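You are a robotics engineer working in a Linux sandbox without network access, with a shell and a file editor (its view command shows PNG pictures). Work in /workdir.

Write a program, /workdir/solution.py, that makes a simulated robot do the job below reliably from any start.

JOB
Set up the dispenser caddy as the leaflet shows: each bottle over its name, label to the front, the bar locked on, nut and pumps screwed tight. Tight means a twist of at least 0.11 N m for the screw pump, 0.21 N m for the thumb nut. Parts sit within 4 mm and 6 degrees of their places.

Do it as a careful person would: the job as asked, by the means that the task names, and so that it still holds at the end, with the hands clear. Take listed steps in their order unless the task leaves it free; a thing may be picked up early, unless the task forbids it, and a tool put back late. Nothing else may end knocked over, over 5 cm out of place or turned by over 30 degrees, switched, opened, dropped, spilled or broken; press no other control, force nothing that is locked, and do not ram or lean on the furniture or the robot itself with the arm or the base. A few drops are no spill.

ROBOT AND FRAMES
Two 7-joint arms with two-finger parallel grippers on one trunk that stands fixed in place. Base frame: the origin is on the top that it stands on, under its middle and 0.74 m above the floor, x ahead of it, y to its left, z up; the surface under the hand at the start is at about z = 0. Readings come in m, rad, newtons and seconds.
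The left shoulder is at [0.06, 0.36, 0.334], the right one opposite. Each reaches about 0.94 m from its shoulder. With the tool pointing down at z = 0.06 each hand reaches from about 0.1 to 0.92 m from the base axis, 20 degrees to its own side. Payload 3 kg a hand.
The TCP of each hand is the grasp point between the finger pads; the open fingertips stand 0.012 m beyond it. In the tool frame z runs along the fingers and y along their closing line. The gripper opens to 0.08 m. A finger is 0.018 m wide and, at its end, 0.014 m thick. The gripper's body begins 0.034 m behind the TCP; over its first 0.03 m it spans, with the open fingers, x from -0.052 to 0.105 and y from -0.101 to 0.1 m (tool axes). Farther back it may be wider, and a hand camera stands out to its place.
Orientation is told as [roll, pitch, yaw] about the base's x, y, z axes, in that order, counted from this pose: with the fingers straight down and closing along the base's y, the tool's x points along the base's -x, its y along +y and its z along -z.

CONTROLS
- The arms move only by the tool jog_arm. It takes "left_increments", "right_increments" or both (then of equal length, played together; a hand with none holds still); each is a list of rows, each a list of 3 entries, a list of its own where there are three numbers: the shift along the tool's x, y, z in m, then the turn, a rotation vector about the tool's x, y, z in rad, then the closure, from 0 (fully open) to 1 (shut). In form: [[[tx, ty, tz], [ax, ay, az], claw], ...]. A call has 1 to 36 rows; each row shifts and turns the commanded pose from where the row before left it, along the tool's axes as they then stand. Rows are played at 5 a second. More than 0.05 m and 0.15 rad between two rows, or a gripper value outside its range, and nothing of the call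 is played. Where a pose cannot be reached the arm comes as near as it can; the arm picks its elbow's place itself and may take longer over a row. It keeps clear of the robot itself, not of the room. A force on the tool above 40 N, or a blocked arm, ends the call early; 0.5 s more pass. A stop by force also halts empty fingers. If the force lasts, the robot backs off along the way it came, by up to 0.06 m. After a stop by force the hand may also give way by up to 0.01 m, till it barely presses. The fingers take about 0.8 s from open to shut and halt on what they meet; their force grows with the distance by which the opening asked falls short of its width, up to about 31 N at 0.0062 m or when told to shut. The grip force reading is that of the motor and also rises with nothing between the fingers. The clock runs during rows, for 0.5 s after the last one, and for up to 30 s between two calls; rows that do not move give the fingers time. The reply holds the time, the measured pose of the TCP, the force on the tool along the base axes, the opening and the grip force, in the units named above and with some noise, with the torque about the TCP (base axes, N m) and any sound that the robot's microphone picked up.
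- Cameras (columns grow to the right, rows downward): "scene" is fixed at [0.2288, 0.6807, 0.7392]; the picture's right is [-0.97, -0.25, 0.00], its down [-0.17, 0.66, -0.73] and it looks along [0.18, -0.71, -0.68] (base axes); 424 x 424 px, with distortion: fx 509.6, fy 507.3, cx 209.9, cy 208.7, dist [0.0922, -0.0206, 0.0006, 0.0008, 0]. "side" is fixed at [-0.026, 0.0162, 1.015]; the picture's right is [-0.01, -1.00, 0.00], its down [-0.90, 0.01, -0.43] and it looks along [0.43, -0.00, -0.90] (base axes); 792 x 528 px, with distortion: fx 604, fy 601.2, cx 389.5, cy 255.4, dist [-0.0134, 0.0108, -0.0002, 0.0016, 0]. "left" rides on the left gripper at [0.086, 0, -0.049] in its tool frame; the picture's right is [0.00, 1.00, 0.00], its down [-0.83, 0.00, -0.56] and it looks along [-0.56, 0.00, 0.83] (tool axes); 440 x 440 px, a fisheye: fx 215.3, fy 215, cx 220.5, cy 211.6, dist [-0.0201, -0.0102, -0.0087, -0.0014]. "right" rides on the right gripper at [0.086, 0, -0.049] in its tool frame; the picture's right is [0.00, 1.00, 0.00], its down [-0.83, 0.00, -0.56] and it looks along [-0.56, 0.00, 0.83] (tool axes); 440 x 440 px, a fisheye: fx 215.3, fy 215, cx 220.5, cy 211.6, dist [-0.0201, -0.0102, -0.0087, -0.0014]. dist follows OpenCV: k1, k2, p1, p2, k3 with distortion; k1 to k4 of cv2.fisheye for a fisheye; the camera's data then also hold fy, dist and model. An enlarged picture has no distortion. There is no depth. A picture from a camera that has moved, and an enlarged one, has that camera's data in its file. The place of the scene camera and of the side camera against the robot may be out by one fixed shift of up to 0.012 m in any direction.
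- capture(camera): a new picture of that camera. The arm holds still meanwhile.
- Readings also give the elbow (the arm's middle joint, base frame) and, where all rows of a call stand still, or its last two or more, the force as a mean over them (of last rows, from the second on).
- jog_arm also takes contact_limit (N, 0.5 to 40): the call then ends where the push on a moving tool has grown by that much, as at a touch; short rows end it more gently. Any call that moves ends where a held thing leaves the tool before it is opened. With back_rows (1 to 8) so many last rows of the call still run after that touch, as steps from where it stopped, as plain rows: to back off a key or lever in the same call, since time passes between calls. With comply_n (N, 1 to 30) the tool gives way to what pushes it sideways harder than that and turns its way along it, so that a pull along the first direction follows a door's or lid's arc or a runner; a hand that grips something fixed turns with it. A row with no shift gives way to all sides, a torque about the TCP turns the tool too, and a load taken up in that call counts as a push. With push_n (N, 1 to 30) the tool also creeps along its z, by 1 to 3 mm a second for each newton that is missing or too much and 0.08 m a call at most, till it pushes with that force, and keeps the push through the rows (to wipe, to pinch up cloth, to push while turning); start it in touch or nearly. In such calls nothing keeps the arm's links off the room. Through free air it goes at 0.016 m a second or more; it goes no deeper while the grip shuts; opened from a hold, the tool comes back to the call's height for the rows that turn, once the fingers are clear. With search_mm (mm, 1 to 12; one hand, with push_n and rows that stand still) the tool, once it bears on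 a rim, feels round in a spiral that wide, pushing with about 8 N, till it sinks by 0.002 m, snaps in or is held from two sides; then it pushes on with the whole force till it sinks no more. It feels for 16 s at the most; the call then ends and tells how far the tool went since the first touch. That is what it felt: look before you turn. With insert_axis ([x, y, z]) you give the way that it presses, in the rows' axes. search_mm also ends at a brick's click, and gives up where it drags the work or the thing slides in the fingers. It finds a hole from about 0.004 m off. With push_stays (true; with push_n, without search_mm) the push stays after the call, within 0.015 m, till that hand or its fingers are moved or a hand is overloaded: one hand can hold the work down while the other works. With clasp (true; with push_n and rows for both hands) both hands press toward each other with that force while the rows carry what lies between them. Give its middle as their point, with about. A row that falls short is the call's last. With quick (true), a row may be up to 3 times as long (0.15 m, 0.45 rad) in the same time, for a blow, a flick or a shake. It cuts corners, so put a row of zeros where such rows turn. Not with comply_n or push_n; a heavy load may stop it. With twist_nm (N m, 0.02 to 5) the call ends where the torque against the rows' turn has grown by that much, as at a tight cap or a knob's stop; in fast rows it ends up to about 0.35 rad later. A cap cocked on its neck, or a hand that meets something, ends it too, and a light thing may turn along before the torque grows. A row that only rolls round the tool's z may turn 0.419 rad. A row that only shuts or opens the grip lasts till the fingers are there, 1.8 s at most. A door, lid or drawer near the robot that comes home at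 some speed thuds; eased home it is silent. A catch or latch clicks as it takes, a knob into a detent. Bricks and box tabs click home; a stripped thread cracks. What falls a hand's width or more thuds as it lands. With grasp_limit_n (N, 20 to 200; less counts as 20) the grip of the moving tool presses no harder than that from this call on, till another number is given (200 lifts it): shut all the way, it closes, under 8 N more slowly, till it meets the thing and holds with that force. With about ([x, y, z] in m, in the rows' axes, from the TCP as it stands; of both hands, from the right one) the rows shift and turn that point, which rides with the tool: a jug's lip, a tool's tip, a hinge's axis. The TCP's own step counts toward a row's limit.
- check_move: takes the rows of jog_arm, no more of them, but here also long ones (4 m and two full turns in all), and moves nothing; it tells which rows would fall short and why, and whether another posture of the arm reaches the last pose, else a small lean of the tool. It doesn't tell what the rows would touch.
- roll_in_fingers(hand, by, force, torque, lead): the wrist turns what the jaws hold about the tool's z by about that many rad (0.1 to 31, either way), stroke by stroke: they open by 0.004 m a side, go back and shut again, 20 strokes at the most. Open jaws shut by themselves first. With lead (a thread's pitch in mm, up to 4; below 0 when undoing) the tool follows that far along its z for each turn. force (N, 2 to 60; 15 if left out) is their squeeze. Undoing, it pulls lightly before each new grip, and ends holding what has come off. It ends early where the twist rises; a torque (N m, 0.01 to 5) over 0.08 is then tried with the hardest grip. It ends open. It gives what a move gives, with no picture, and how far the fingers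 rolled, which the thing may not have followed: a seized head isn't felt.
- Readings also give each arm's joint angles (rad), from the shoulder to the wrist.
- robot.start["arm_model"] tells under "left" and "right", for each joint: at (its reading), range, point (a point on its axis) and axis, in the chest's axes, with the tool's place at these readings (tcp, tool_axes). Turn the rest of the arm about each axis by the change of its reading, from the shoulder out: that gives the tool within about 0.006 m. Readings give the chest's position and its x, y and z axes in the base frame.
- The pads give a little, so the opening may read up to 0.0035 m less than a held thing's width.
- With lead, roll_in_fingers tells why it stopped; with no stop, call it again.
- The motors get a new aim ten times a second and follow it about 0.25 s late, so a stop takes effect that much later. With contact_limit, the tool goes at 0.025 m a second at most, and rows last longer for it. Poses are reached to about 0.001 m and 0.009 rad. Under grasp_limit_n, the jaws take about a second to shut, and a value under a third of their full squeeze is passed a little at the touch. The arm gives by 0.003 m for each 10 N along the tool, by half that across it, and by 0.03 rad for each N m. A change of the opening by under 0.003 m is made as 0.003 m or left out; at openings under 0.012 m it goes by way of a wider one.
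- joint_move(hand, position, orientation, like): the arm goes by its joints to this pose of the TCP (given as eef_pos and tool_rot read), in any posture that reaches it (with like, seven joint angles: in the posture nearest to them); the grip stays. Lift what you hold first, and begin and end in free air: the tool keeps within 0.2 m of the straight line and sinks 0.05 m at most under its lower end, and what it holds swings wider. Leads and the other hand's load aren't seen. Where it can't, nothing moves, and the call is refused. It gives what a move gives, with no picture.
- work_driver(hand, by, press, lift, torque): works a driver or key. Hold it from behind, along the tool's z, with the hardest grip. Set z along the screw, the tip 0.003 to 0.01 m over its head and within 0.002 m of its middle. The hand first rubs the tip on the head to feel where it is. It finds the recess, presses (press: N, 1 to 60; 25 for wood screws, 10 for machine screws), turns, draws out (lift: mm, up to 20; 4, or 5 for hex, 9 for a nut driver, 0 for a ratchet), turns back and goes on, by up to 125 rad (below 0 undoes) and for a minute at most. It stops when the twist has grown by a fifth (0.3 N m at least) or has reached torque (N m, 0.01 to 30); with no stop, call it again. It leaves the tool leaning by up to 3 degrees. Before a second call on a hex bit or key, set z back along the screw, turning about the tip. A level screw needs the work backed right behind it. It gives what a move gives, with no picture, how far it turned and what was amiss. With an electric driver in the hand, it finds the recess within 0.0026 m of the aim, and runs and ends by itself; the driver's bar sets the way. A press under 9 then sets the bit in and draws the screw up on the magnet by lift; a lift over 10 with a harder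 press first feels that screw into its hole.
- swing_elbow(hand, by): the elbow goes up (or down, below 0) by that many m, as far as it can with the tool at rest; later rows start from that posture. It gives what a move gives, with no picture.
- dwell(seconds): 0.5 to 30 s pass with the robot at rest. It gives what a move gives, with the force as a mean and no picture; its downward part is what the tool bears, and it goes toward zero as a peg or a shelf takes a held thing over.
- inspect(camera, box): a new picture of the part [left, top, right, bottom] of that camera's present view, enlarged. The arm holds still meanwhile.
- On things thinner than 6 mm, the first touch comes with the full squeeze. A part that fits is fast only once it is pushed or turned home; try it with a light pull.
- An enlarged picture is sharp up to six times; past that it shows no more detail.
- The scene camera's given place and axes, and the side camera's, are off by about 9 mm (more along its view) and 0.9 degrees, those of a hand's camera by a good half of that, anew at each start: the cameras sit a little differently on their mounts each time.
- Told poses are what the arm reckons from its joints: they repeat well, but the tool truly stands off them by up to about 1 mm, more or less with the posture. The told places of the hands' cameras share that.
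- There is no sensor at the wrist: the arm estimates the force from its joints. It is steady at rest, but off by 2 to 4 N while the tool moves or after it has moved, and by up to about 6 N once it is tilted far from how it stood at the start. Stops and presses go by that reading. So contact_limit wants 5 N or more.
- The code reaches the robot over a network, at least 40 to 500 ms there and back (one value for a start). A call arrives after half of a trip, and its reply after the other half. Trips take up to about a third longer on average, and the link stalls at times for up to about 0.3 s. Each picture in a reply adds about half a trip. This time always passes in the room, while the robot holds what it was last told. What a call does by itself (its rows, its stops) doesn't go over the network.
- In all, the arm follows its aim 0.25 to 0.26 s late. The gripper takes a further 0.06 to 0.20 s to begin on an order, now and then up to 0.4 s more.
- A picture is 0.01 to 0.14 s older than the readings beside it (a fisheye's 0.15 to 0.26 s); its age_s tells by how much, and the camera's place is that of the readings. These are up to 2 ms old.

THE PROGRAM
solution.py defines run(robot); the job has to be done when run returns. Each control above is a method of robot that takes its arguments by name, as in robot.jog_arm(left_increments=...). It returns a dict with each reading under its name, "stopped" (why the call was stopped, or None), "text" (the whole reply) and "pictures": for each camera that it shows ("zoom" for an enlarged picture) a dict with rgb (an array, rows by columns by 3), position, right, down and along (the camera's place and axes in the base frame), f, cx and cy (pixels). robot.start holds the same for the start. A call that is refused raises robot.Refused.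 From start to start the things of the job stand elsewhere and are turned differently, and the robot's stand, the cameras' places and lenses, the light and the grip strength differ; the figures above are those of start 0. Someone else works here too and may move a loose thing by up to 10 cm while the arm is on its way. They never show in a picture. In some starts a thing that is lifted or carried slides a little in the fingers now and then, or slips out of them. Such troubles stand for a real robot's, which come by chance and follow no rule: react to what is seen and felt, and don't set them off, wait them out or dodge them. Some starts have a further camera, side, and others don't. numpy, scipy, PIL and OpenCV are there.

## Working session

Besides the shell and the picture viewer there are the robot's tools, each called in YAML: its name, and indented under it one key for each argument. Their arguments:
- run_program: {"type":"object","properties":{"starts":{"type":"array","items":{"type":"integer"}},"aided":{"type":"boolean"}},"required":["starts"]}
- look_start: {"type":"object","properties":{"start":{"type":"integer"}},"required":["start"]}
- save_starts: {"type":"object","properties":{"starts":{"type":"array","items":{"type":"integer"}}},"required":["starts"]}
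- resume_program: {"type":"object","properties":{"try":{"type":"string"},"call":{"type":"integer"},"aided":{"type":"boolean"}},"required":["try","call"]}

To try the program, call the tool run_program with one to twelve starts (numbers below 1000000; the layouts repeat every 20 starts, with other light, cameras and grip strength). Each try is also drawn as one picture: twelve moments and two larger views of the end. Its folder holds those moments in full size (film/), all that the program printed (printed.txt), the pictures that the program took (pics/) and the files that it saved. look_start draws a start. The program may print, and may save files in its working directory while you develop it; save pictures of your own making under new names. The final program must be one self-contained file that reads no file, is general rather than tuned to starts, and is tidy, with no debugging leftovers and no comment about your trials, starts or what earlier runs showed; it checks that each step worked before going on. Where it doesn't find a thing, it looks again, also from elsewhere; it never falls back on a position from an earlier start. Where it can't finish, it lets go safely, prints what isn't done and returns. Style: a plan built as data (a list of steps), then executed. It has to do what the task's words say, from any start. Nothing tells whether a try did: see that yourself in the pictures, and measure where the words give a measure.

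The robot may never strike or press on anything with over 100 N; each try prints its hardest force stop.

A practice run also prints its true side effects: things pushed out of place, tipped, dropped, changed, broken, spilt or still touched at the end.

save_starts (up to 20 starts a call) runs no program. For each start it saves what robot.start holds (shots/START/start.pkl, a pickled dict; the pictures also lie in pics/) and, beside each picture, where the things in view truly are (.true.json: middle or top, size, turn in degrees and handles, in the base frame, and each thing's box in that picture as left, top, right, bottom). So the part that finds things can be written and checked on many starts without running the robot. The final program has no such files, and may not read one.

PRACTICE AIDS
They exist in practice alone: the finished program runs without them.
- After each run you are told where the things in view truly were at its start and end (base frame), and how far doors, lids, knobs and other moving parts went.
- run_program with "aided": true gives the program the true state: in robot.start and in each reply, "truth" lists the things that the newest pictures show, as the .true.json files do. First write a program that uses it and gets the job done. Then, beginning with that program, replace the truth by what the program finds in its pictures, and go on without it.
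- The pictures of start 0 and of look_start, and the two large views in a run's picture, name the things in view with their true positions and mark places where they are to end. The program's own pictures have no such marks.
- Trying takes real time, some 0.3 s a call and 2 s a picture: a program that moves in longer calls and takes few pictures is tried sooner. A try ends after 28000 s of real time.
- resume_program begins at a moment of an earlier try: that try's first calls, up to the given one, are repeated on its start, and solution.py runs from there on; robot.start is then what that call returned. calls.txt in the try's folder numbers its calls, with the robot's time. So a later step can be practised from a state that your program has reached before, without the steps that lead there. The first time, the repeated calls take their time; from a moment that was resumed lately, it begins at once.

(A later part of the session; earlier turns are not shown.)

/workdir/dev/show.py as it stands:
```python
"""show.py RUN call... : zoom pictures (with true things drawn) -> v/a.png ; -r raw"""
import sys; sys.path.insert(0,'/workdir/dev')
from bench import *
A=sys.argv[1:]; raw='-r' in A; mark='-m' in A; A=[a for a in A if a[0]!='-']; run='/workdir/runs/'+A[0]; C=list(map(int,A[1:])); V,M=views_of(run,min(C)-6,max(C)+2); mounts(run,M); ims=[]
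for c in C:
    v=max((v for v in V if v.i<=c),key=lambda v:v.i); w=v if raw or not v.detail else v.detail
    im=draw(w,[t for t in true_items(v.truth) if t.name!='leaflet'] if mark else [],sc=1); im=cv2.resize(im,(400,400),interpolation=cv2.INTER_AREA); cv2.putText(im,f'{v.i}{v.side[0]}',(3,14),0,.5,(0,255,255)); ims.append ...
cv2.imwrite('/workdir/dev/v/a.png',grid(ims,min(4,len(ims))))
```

```bash
cd /workdir && grep -v "check_move" runs/051_start118/log.txt | awk '{n=substr($0,2,4)+0} n>=425 && n<=451 || n>=601 && n<=776' | grep "nut" | cut -c1-175; cat src/d_find.py
```

```text
[ 425   768 1289] SET nut True z -0.2 on ('table', array([0.43, 0.56, 0.02]), np.float64(-0.3))
[ 442   792 1324]  locate nut v2 s0.7 m0.78 o0.58 sc11 [430.2 570.6   0. ] y0 t0.0 err[ 0.2  3.6 -4.5] dy-180 T90
[ 445   792 1336] PICK nut left spot[ 0.   0.  14.5] z[ 0.  0. -1.] x[-1.  0.  0.] out [ 0.  0. 30.]
[ 451   812 1342]  refit nut s0.8 m0.85 o0.45 d [ 0.7 -0.3  0. ] [0. 0. 0.] [430.9 570.3   0. ] y60 t0.0 err[ 0.9  3.3 -4.5] dy-120 T90
[ 601  1014 1612]  refit nut s0.7 m0.89 o0.51 d [ 0.2 -3.7  3.9] [-27.2   3.7   4.2] [394.2 -97.1 130.5] y-101 t27.4 err[ 2.7  0.7 -1.2] dy-107 T101
[ 601  1014 1612] SET nut False z 19.5 on caddy
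[ 611  1044 1651] SET nut True z -3.1 on ('table', array([0.43, 0.56, 0.01]), np.float64(0.8))
[ 626  1065 1681]  locate nut v2 s0.7 m0.79 o0.57 sc11 [437.2 567.1   0. ] y-95 t0.0 err[ 2.2 -1.9 -4.5] dy-127 T90
[ 629  1065 1694] PICK nut left spot[ 0.   0.  14.5] z[ 0.  0. -1.] x[-1.  0.  0.] out [ 0.  0. 30.]
[ 635  1088 1702]  refit nut s0.8 m0.85 o0.33 d [-1.1 -0.2  0. ] [0. 0. 0.] [436.2 566.9   0. ] y-95 t0.0 err[ 1.2 -2.1 -4.5] dy-127 T90
[ 643  1101 1713] ## trouble: the nut has slipped
[ 665  1135 1754]  locate nut v4 s0.6 m0.66 o0.87 sc5 [418.8 583.7   0. ] y-3 t0.0 err[-0.2 -0.3 -0.5] dy-73 T0
[ 677  1165 1785]  locate nut v2 s0.8 m0.82 o0.61 sc12 [419.5 584.4   0. ] y-25 t0.0 err[ 0.5  0.4 -0.5] dy-95 T0
[ 680  1165 1795] PICK nut left spot[ 0.   0.  14.5] z[ 0.  0. -1.] x[0.5  0.87 0.  ] out [ 0.  0. 30.]
[ 686  1186 1804]  refit nut s0.9 m0.90 o0.56 d [0.6 0.7 0. ] [0. 0. 0.] [420.  585.1   0. ] y5 t0.0 err[ 1.   1.1 -0.5] dy-65 T0
[ 694  1201 1817] ## trouble: the nut has slipped
[ 716  1234 1854]  locate nut v4 s0.5 m0.65 o0.81 sc4 [326.9 611.5   0. ] y45 t0.0 err[-1.1 -2.5 -0.5] dy5 T180
[ 729  1263 1884]  locate nut v2 s0.8 m0.82 o0.55 sc12 [328.8 614.5  21. ] y-0 t180.0 err[ 0.8  0.5 -0.5] dy-40 T180
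[ 732  1263 1923] PICK nut left spot[1.8 3.1 4. ] z[-0.35 -0.61  0.71] x[-0.35 -0.61 -0.71] out [ 0.  0. 40.]
[ 739  1301 1930]  refit nut s0.8 m0.88 o0.53 d [-0.7  0.7  0. ] [0. 0. 0.] [328.1 615.2  21. ] y-0 t180.0 err[ 0.1  1.2 -0.5] dy-40 T180
[ 756  1335 1966] SET nut True z -1.1 on ('table', array([0.43, 0.56, 0.02]), np.float64(-0.3))
[ 773  1360 1994]  locate nut v2 s0.7 m0.78 o0.59 sc9 [423.6 561.2  14.8] y91 t90.0 err[ 0.1  0.4 -0.2] dy1 T90
[ 776  1360 2001] PICK nut left spot[ 1.8  3.1 18. ] z[-0.35 -0.61 -0.71] x[ 0.35  0.61 -0.71] out [ 0.  0. 40.]
# ---------------------------------------------------------- finding things


def freedom(shift, turn, axes=np.eye(3)):
    """How far a thing may be off along and about some axes; a single number counts for all three."""
    return np.kron(np.eye(2), axes) * np.r_[np.ones(3) * shift, np.ones(3) * turn]


RESTING = freedom((0.005, 0.005, 0), (0, 0, 0.15))
LOOSE = freedom(0.005, 0.15)
SEATED = freedom((0.0007, 0.0007, 0), (0, 0, 0.02))
THREADED = freedom((0.0007, 0.0007, 0.003), (0, 0, 0.2))


@dataclass
class Scene:
    """The things that there are, and where the table ends; walls stand at its right and back."""
    members: list
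    left: float = 0.85
    right: float = -0.85
    back: float = 0.78

    @property
    def things(self):
        return [thing for thing in self.members if thing.pose is not None]

    def without(self, *things):
        return replace(self, members=[thing for thing in self.members if thing not in things])

    def on_table(self, points, margin=0.0):
        x, y = points[..., 0], points[..., 1]
        return (x > margin - 0.04) & (x < self.back - margin) & (y > self.right + margin) & (y < self.left - margin)

    def touches(self, shape, pose):
        """The share of a shape's surface that is in or at other things."""
        points = apply(pose, shape.skin)
        distances = [thing.shape.distance(apply(inverse(thing.pose), points)) for thing in self.things]
        return np.mean(np.min(distances, 0) < 0.004)

    def find_sides(self, views):
        xs, ys = np.arange(0.2, 0.45, 0.004), np.arange(-0.85, 0.85, 0.004)
        grid = np.stack(np.meshgrid(xs, ys, 0, indexing='ij'), -1)[:, :, 0]
        votes = np.zeros(grid.shape[:2])
        for view in views:
            seen = view.sees(grid.reshape(-1, 3), self.things).reshape(votes.shape)
            votes += seen * (sample(view.materials['table'], view.project(grid)) - 0.55)
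        across = np.cumsum(votes.sum(0))
        self.right, self.left = ys[across.argmin()], ys[across.argmax()]


@dataclass
class Fit:
    pose: np.ndarray = None
    score: float = 0.0      # what the picture gains by the thing
    support: float = -1.0   # the same per area: from 1 down to -1, where its place is plainly empty
    match: float = 0.0      # the share of its silhouette that has the right colour
    area: float = 0.0       # about how much of it the views show
    outline: float = 0.0    # the share of its outline that lies on edges
    information: np.ndarray = None

    @property
    def merit(self):
        return (max(self.score, 0) + 1e-4 * self.good) * (0.2 + self.outline)

    @property
    def fair(self):
        """Enough to believe in a thing wherever it turns up."""
        return self.support > 0.1 and self.match > 0.42 and self.outline > 0.33

    @property
    def present(self):
        """Enough to believe in a thing that was expected here."""
        return self.fair or self.outline > 0.38 and self.match * self.outline > 0.22

    @property
    def good(self):
        return self.support > -0.15 and self.match > 0.65 and self.outline > 0.52


class Evidence:
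    """What some views say about a shape near a place."""

    def __init__(self, shape, centre, views, scene, reach=0.03):
        self.shape, self.centre, self.views, self.scene = shape, centre, views, scene
        size = 96 if shape.radius < 0.08 else 176
        self.windows = [Window(view, scene, shape.colours, centre, shape.radius + reach, size) for view in views]

    def rate(self, pose):
        score, right, area = np.sum([window.tally(self.shape, pose) for window in self.windows], 0)
        return Fit(pose, score, score / (area + 5e-5), (right + 3e-5) / (area + 5e-5), area)

    def climb(self, pose, play, rounds=14):
        """Improve a silhouette by random steps that shrink; the columns of play span the first steps."""
        random, best = np.random.default_rng(0), self.rate(pose)
        for scale in np.geomspace(1, 0.1, rounds):
            for step in scale * random.normal(size=(16, 6)) * (random.random((16, 6)) < 0.6) @ play.T:
                trial = self.rate(nudged(best.pose, step, apply(best.pose, self.shape.middle)))
                best = trial if trial.score > best.score else best
        return best

    def sharpen(self, pose, play):
        """Fit the shape by its edges."""
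        thing = Thing(self.shape, pose)
        outline, information = fit_edges(thing, self.views, self.scene, play)
        if self.shape.turned:
            thing.pose = frame(thing.pose[:3, 3], rotation(turn_onto(pose[:3, 2], thing.pose[:3, 2])) @ pose[:3, :3])
        return replace(self.rate(thing.pose), outline=outline, information=information)

    def settle(self, pose, play):
        """Fit the shape, which is about at a pose: by its edges alone, and by its silhouette first."""
        fits = [self.sharpen(start, play) for start in (pose, self.climb(pose, play, 8).pose)]
        return max(fits, key=lambda fit: fit.outline + 0.15 * fit.support - 8 * separation(pose, fit.pose)[0])

    def slide(self, fit):
        """A long shape fits fairly well when it is off lengthwise: see whether it fits better elsewhere on its line."""
        if self.shape.radius < 0.08 or fit.outline > 0.75 or abs(fit.pose[2, 2]) < 0.99:
            return fit
        trials = [self.rate(fit.pose @ frame(side * x * X)) for x in np.arange(0.012, 0.11, 0.012) for side in (-1, 1)]
        other = self.settle(max(trials, key=lambda trial: trial.score).pose, RESTING)
        return other if other.outline > fit.outline + 0.06 and other.score > fit.score else fit

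    def follow(self, pose, plays):
        """Fit the shape with the least of some ever wider plays that it needs."""
        def merit(fit):
            return fit.outline + 0.15 * fit.match - 8 * separation(pose, fit.pose)[0]

        best = self.sharpen(pose, plays[0])
        for play in plays[1:]:
            if best.outline < 0.75:
                wider = self.settle(pose, play)
                best = wider if merit(wider) > merit(best) + 0.05 else best
        return self.slide(best) if plays[-1] is RESTING else best


def evidence_on(item, views, scene):
    return Evidence(item.shape, item.middle, views, scene.without(item))


def best_of(item, poses, views, scene, play):
    """The fits of the most promising of some poses of an item, and of its twins."""
    known, rated, near_by = [], [], 0.01 + 0.3 * item.shape.radius
    for pose in poses:
        middle = apply(pose, item.shape.middle)
        near = [evidence for evidence in known if np.linalg.norm(evidence.centre - middle) < near_by]
        if not near and len(known) < 6:
            known.append(Evidence(item.shape, middle, views, scene, near_by + 0.025))
            near = known[-1:]
        if near:
            rated.append((near[0].rate(pose), near[0]))
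    if not rated:
        return []
    rated.sort(key=lambda pair: -pair[0].score)
    as_given = [evidence.sharpen(fit.pose, play) for fit, evidence in rated[:2]]
    for keep, rounds in ((12, 4), (3, 12)):
        rated = [(evidence.climb(fit.pose, play, rounds), evidence) for fit, evidence in rated[:keep]]
        rated.sort(key=lambda pair: -pair[0].score)
    best, evidence = rated[0]
    twins = [best.pose @ twin for twin in item.twins]
    twins = [evidence.climb(pose, play, 4) for pose in twins if lowest(item.shape, pose) > -0.008]
    fits = [evidence.settle(fit.pose, play) for fit in [best] + sorted(twins, key=lambda fit: -fit.score)[:3]]
    if play is RESTING:
        fits.append(evidence.slide(max(fits, key=lambda fit: fit.merit)))
    return as_given + fits


def locate(item, hints, views, scene):
    """The best fit of an item: as hinted by poses and their play, resting anywhere, or else in any pose at all."""
    def searches():
        yield from hints
        yield seeds(item.shape, item.rests, views, scene), RESTING
        if item.grips:
            yield seeds(item.shape, [], views, scene), LOOSE

    best = Fit()
    for poses, play in searches():
        for fit in best_of(item, poses, views, scene, play):
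            doubted = play is LOOSE and (fit.outline < best.outline + 0.05 or lowest(item.shape, fit.pose) < -0.002)
            if fit.merit > best.merit and not doubted and scene.touches(item.shape, fit.pose) < 0.85:
                best = fit
        if best.good:
            break
    if item.grips and best.pose is not None:
        middle = apply(best.pose, item.shape.middle)
        for rest in item.rests if item.shape.turned and middle[2] < 0.03 else ():
            poses = [spin(yaw * Z) @ rest for yaw in angles(8)]
            poses = [shifted(pose, (middle - apply(pose, item.shape.middle)) * (1, 1, 0)) for pose in poses]
            best = max([best] + best_of(item, poses, views, scene, RESTING), key=lambda fit: fit.merit)
        free = Evidence(item.shape, middle, views, scene).settle(best.pose, LOOSE)
        if (free.outline > best.outline + 0.08 and lowest(item.shape, free.pose) > -0.002
                and np.dot(separation(free.pose, best.pose), (1, 0.03)) > 0.003
                and scene.touches(item.shape, free.pose)):
            return free
    return best


BLANK, LETTERED = 0.007, 0.016


def label_faces(bottle):
    """For each face of a bottle: a grid of points where a label would be, and the way that the face looks."""
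    grid = np.stack(np.meshgrid(np.arange(*LABEL[0], 0.0004), -BOTTLE_HALF, np.arange(*LABEL[1], 0.0004)), -1)[0]
    return [(apply(bottle.pose @ turn, grid), -(bottle.pose @ turn)[:3, 1]) for turn in bottle.same]


def lettering(face, view, scene):
    """How strongly a face shows level lines of print, or None where the view does not show it well."""
    grid, outward = face
    seen = view.detail.sees(grid[::4, ::4].reshape(-1, 3), scene.things)
    if seen.mean() < 0.97 or outward @ unit(view.eye - grid.mean((0, 1))) < 0.3:
        return None
    bands = np.log(sample(view.detail.rgb.mean(2), view.detail.project(grid)) + 20).mean(0)
    for _ in range(2):
        bands = bands - gaussian_filter1d(bands, 7)
    return np.abs(gaussian_filter1d(bands, 2)[6:-6]).mean()


def read_label(bottle, views, scene):
    """Turn a bottle's pose so that its front is the labelled face; returns whether that face is known."""
    patterns = []
    for face in label_faces(bottle):
        seen = [value for value in (lettering(face, view, scene) for view in views) if value is not None]
        patterns.append(max(seen, default=(BLANK + LETTERED) / 2))
    bottle.pose = bottle.pose @ bottle.same[np.argmax(patterns)]
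    return sum(value > LETTERED for value in patterns) == 1 or sum(value > BLANK for value in patterns) == 1


def calibrate(camera, item, views, scene):
    """Correct a camera's mount until its views agree on where an item stands; returns how far they still differ."""
    def unpack(values):
        return nudged(frame(), values[:6], 0 * Z), nudged(start, np.r_[values[6:8], 0, 0, 0, values[8]], start[:3, 3])

    def misfits(values):
        error, pose = unpack(values)
        return [step_between(pose, told @ error @ seen, apply(pose, item.shape.middle)) for told, seen, _ in sightings]

    def residuals(values):
        weighted = [weight @ misfit for (_, _, weight), misfit in zip(sightings, misfits(values))]
        return np.concatenate(weighted + [values[:6] / np.repeat((0.005, 0.01), 3)])

    for play in [RESTING] + [freedom(0.004, 0.02)] * 3 + [freedom(0.002, 0.015)] * 2:
        start, sightings = item.pose, []
        for view in views:
            fit = evidence_on(item, [view], scene).settle(start, play)
            doubt = np.linalg.inv(fit.information + np.eye(6)) + np.diag(np.repeat((0.0005, 0.003), 3) ** 2)
            if play is RESTING:
                doubt += np.diag(np.repeat((0.002, 0.03), 3) ** 2)
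            sightings.append((view.told, inverse(view.pose) @ fit.pose, np.linalg.inv(np.linalg.cholesky(doubt))))
        values = least_squares(residuals, np.zeros(9), x_scale=0.01, loss='soft_l1').x
        camera.error, item.pose = unpack(values)
    return max(np.linalg.norm(misfit[:3]) for misfit in misfits(values))
```

```bash
cd /workdir/dev && OMP_NUM_THREADS=1 python3 show.py 051_start118 434 442 451 464; cat t16.py
```

```text
"""t16.py RUN STATE item[:lost] call,call ... : find an item anew on recorded views, from a recorded state"""
import sys; sys.path.insert(0,'/workdir/dev')
import bench,t6
from bench import *
run='/workdir/runs/'+sys.argv[1]; groups=[list(map(int,a.split(','))) for a in sys.argv[4:]]; name,*lost=sys.argv[3].split(':')
V,M=views_of(run,min(map(min,groups))-6,max(map(max,groups))+2); S=pickle.load(open(f'{run}/state_{sys.argv[2]}.pkl','rb'))
for s,(e,t) in zip(('left','right'),S['cams']): M[s].error,M[s].table=e,t
g=vars(t6); P=harness.instrument(g,harness.Replay(run+'/calls.pkl',0),False,None)
if os.environ.get('DBG'): g['hook'](g,'best_of',lambda r,item,poses,*a:[print('      cand',len(poses),f's{f.support:.2f} m{f.match:.2f} o{f.outline:.2f} sc{f.score*1e4:.1f}',g['err'](item,f.pose)) for f in r])
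for grp in groups:
    j=g['Job'](P); j.rest.pose=S['rest']; j.scene.left,j.scene.right,j.scene.back=S['table']
    for i,p in zip(j.all,S['poses']): i.pose=p
    for i,o in S['fitted']: j.fit_in(j.all[i],o)
    views=[max((v for v in V if v.i<=c),key=lambda v:v.i) for c in grp]
    for v in views:
        if v.truth: P.note('x',{},dict(truth=v.truth,pictures={'a':1}))
    it=j.all[int(name)] if name.isdigit() else j.bottles.get(name) or getattr(j,name)
    if lost: it.pose=None
    j.take_stock(views,[it],.001,it); print('  ->',g['err'](it))
    if os.environ.get('PIC'): cv2.imwrite('v/a.png',grid([cv2.resize(draw(w,[t for t in j.items if t.pose is not None and t is not j.leaflet],sc=1),(440,440),interpolation=cv2.INTER_AREA) for v in views for w in (v,v.detail or v)],4))Traceback (most recent call last):
  File "/workdir/dev/show.py", line 6, in <module>
    v=max((v for v in V if v.i<=c),key=lambda v:v.i); w=v if raw or not v.detail else v.detail
ValueError: max() iterable argument is empty
```

View /workdir/dev/v/a.png

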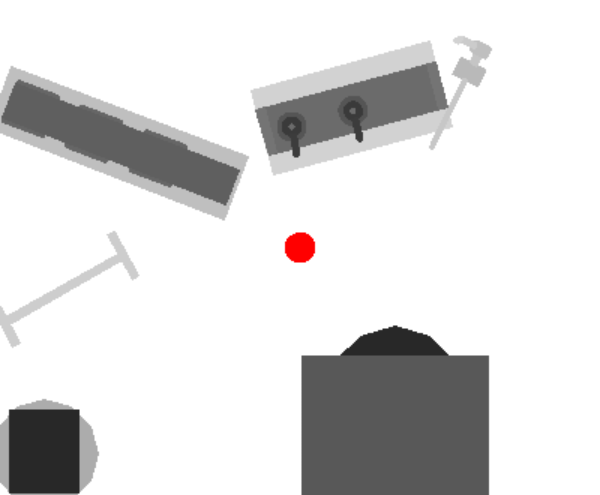

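```bash
cd /workdir && wc -l src/*.py && cat build.sh
```

```text
   278 src/a_geom.py
   206 src/b_models.py
   317 src/c_vision.py
   252 src/d_find.py
   370 src/e_arm.py
   273 src/f_plan.py
   582 src/g_job.py
  2278 total
#!/bin/bash
# build.sh [final]
cd /workdir; cat src/[a-z]_*.py > solution.py
[ "$1" = final ] || printf "\n\nimport sys; sys.path.insert(0,'/workdir/dev'); import harness; run = harness.wrapped(globals())\n" >> solution.py
python3 -m py_compile solution.py && wc -l solution.py
```

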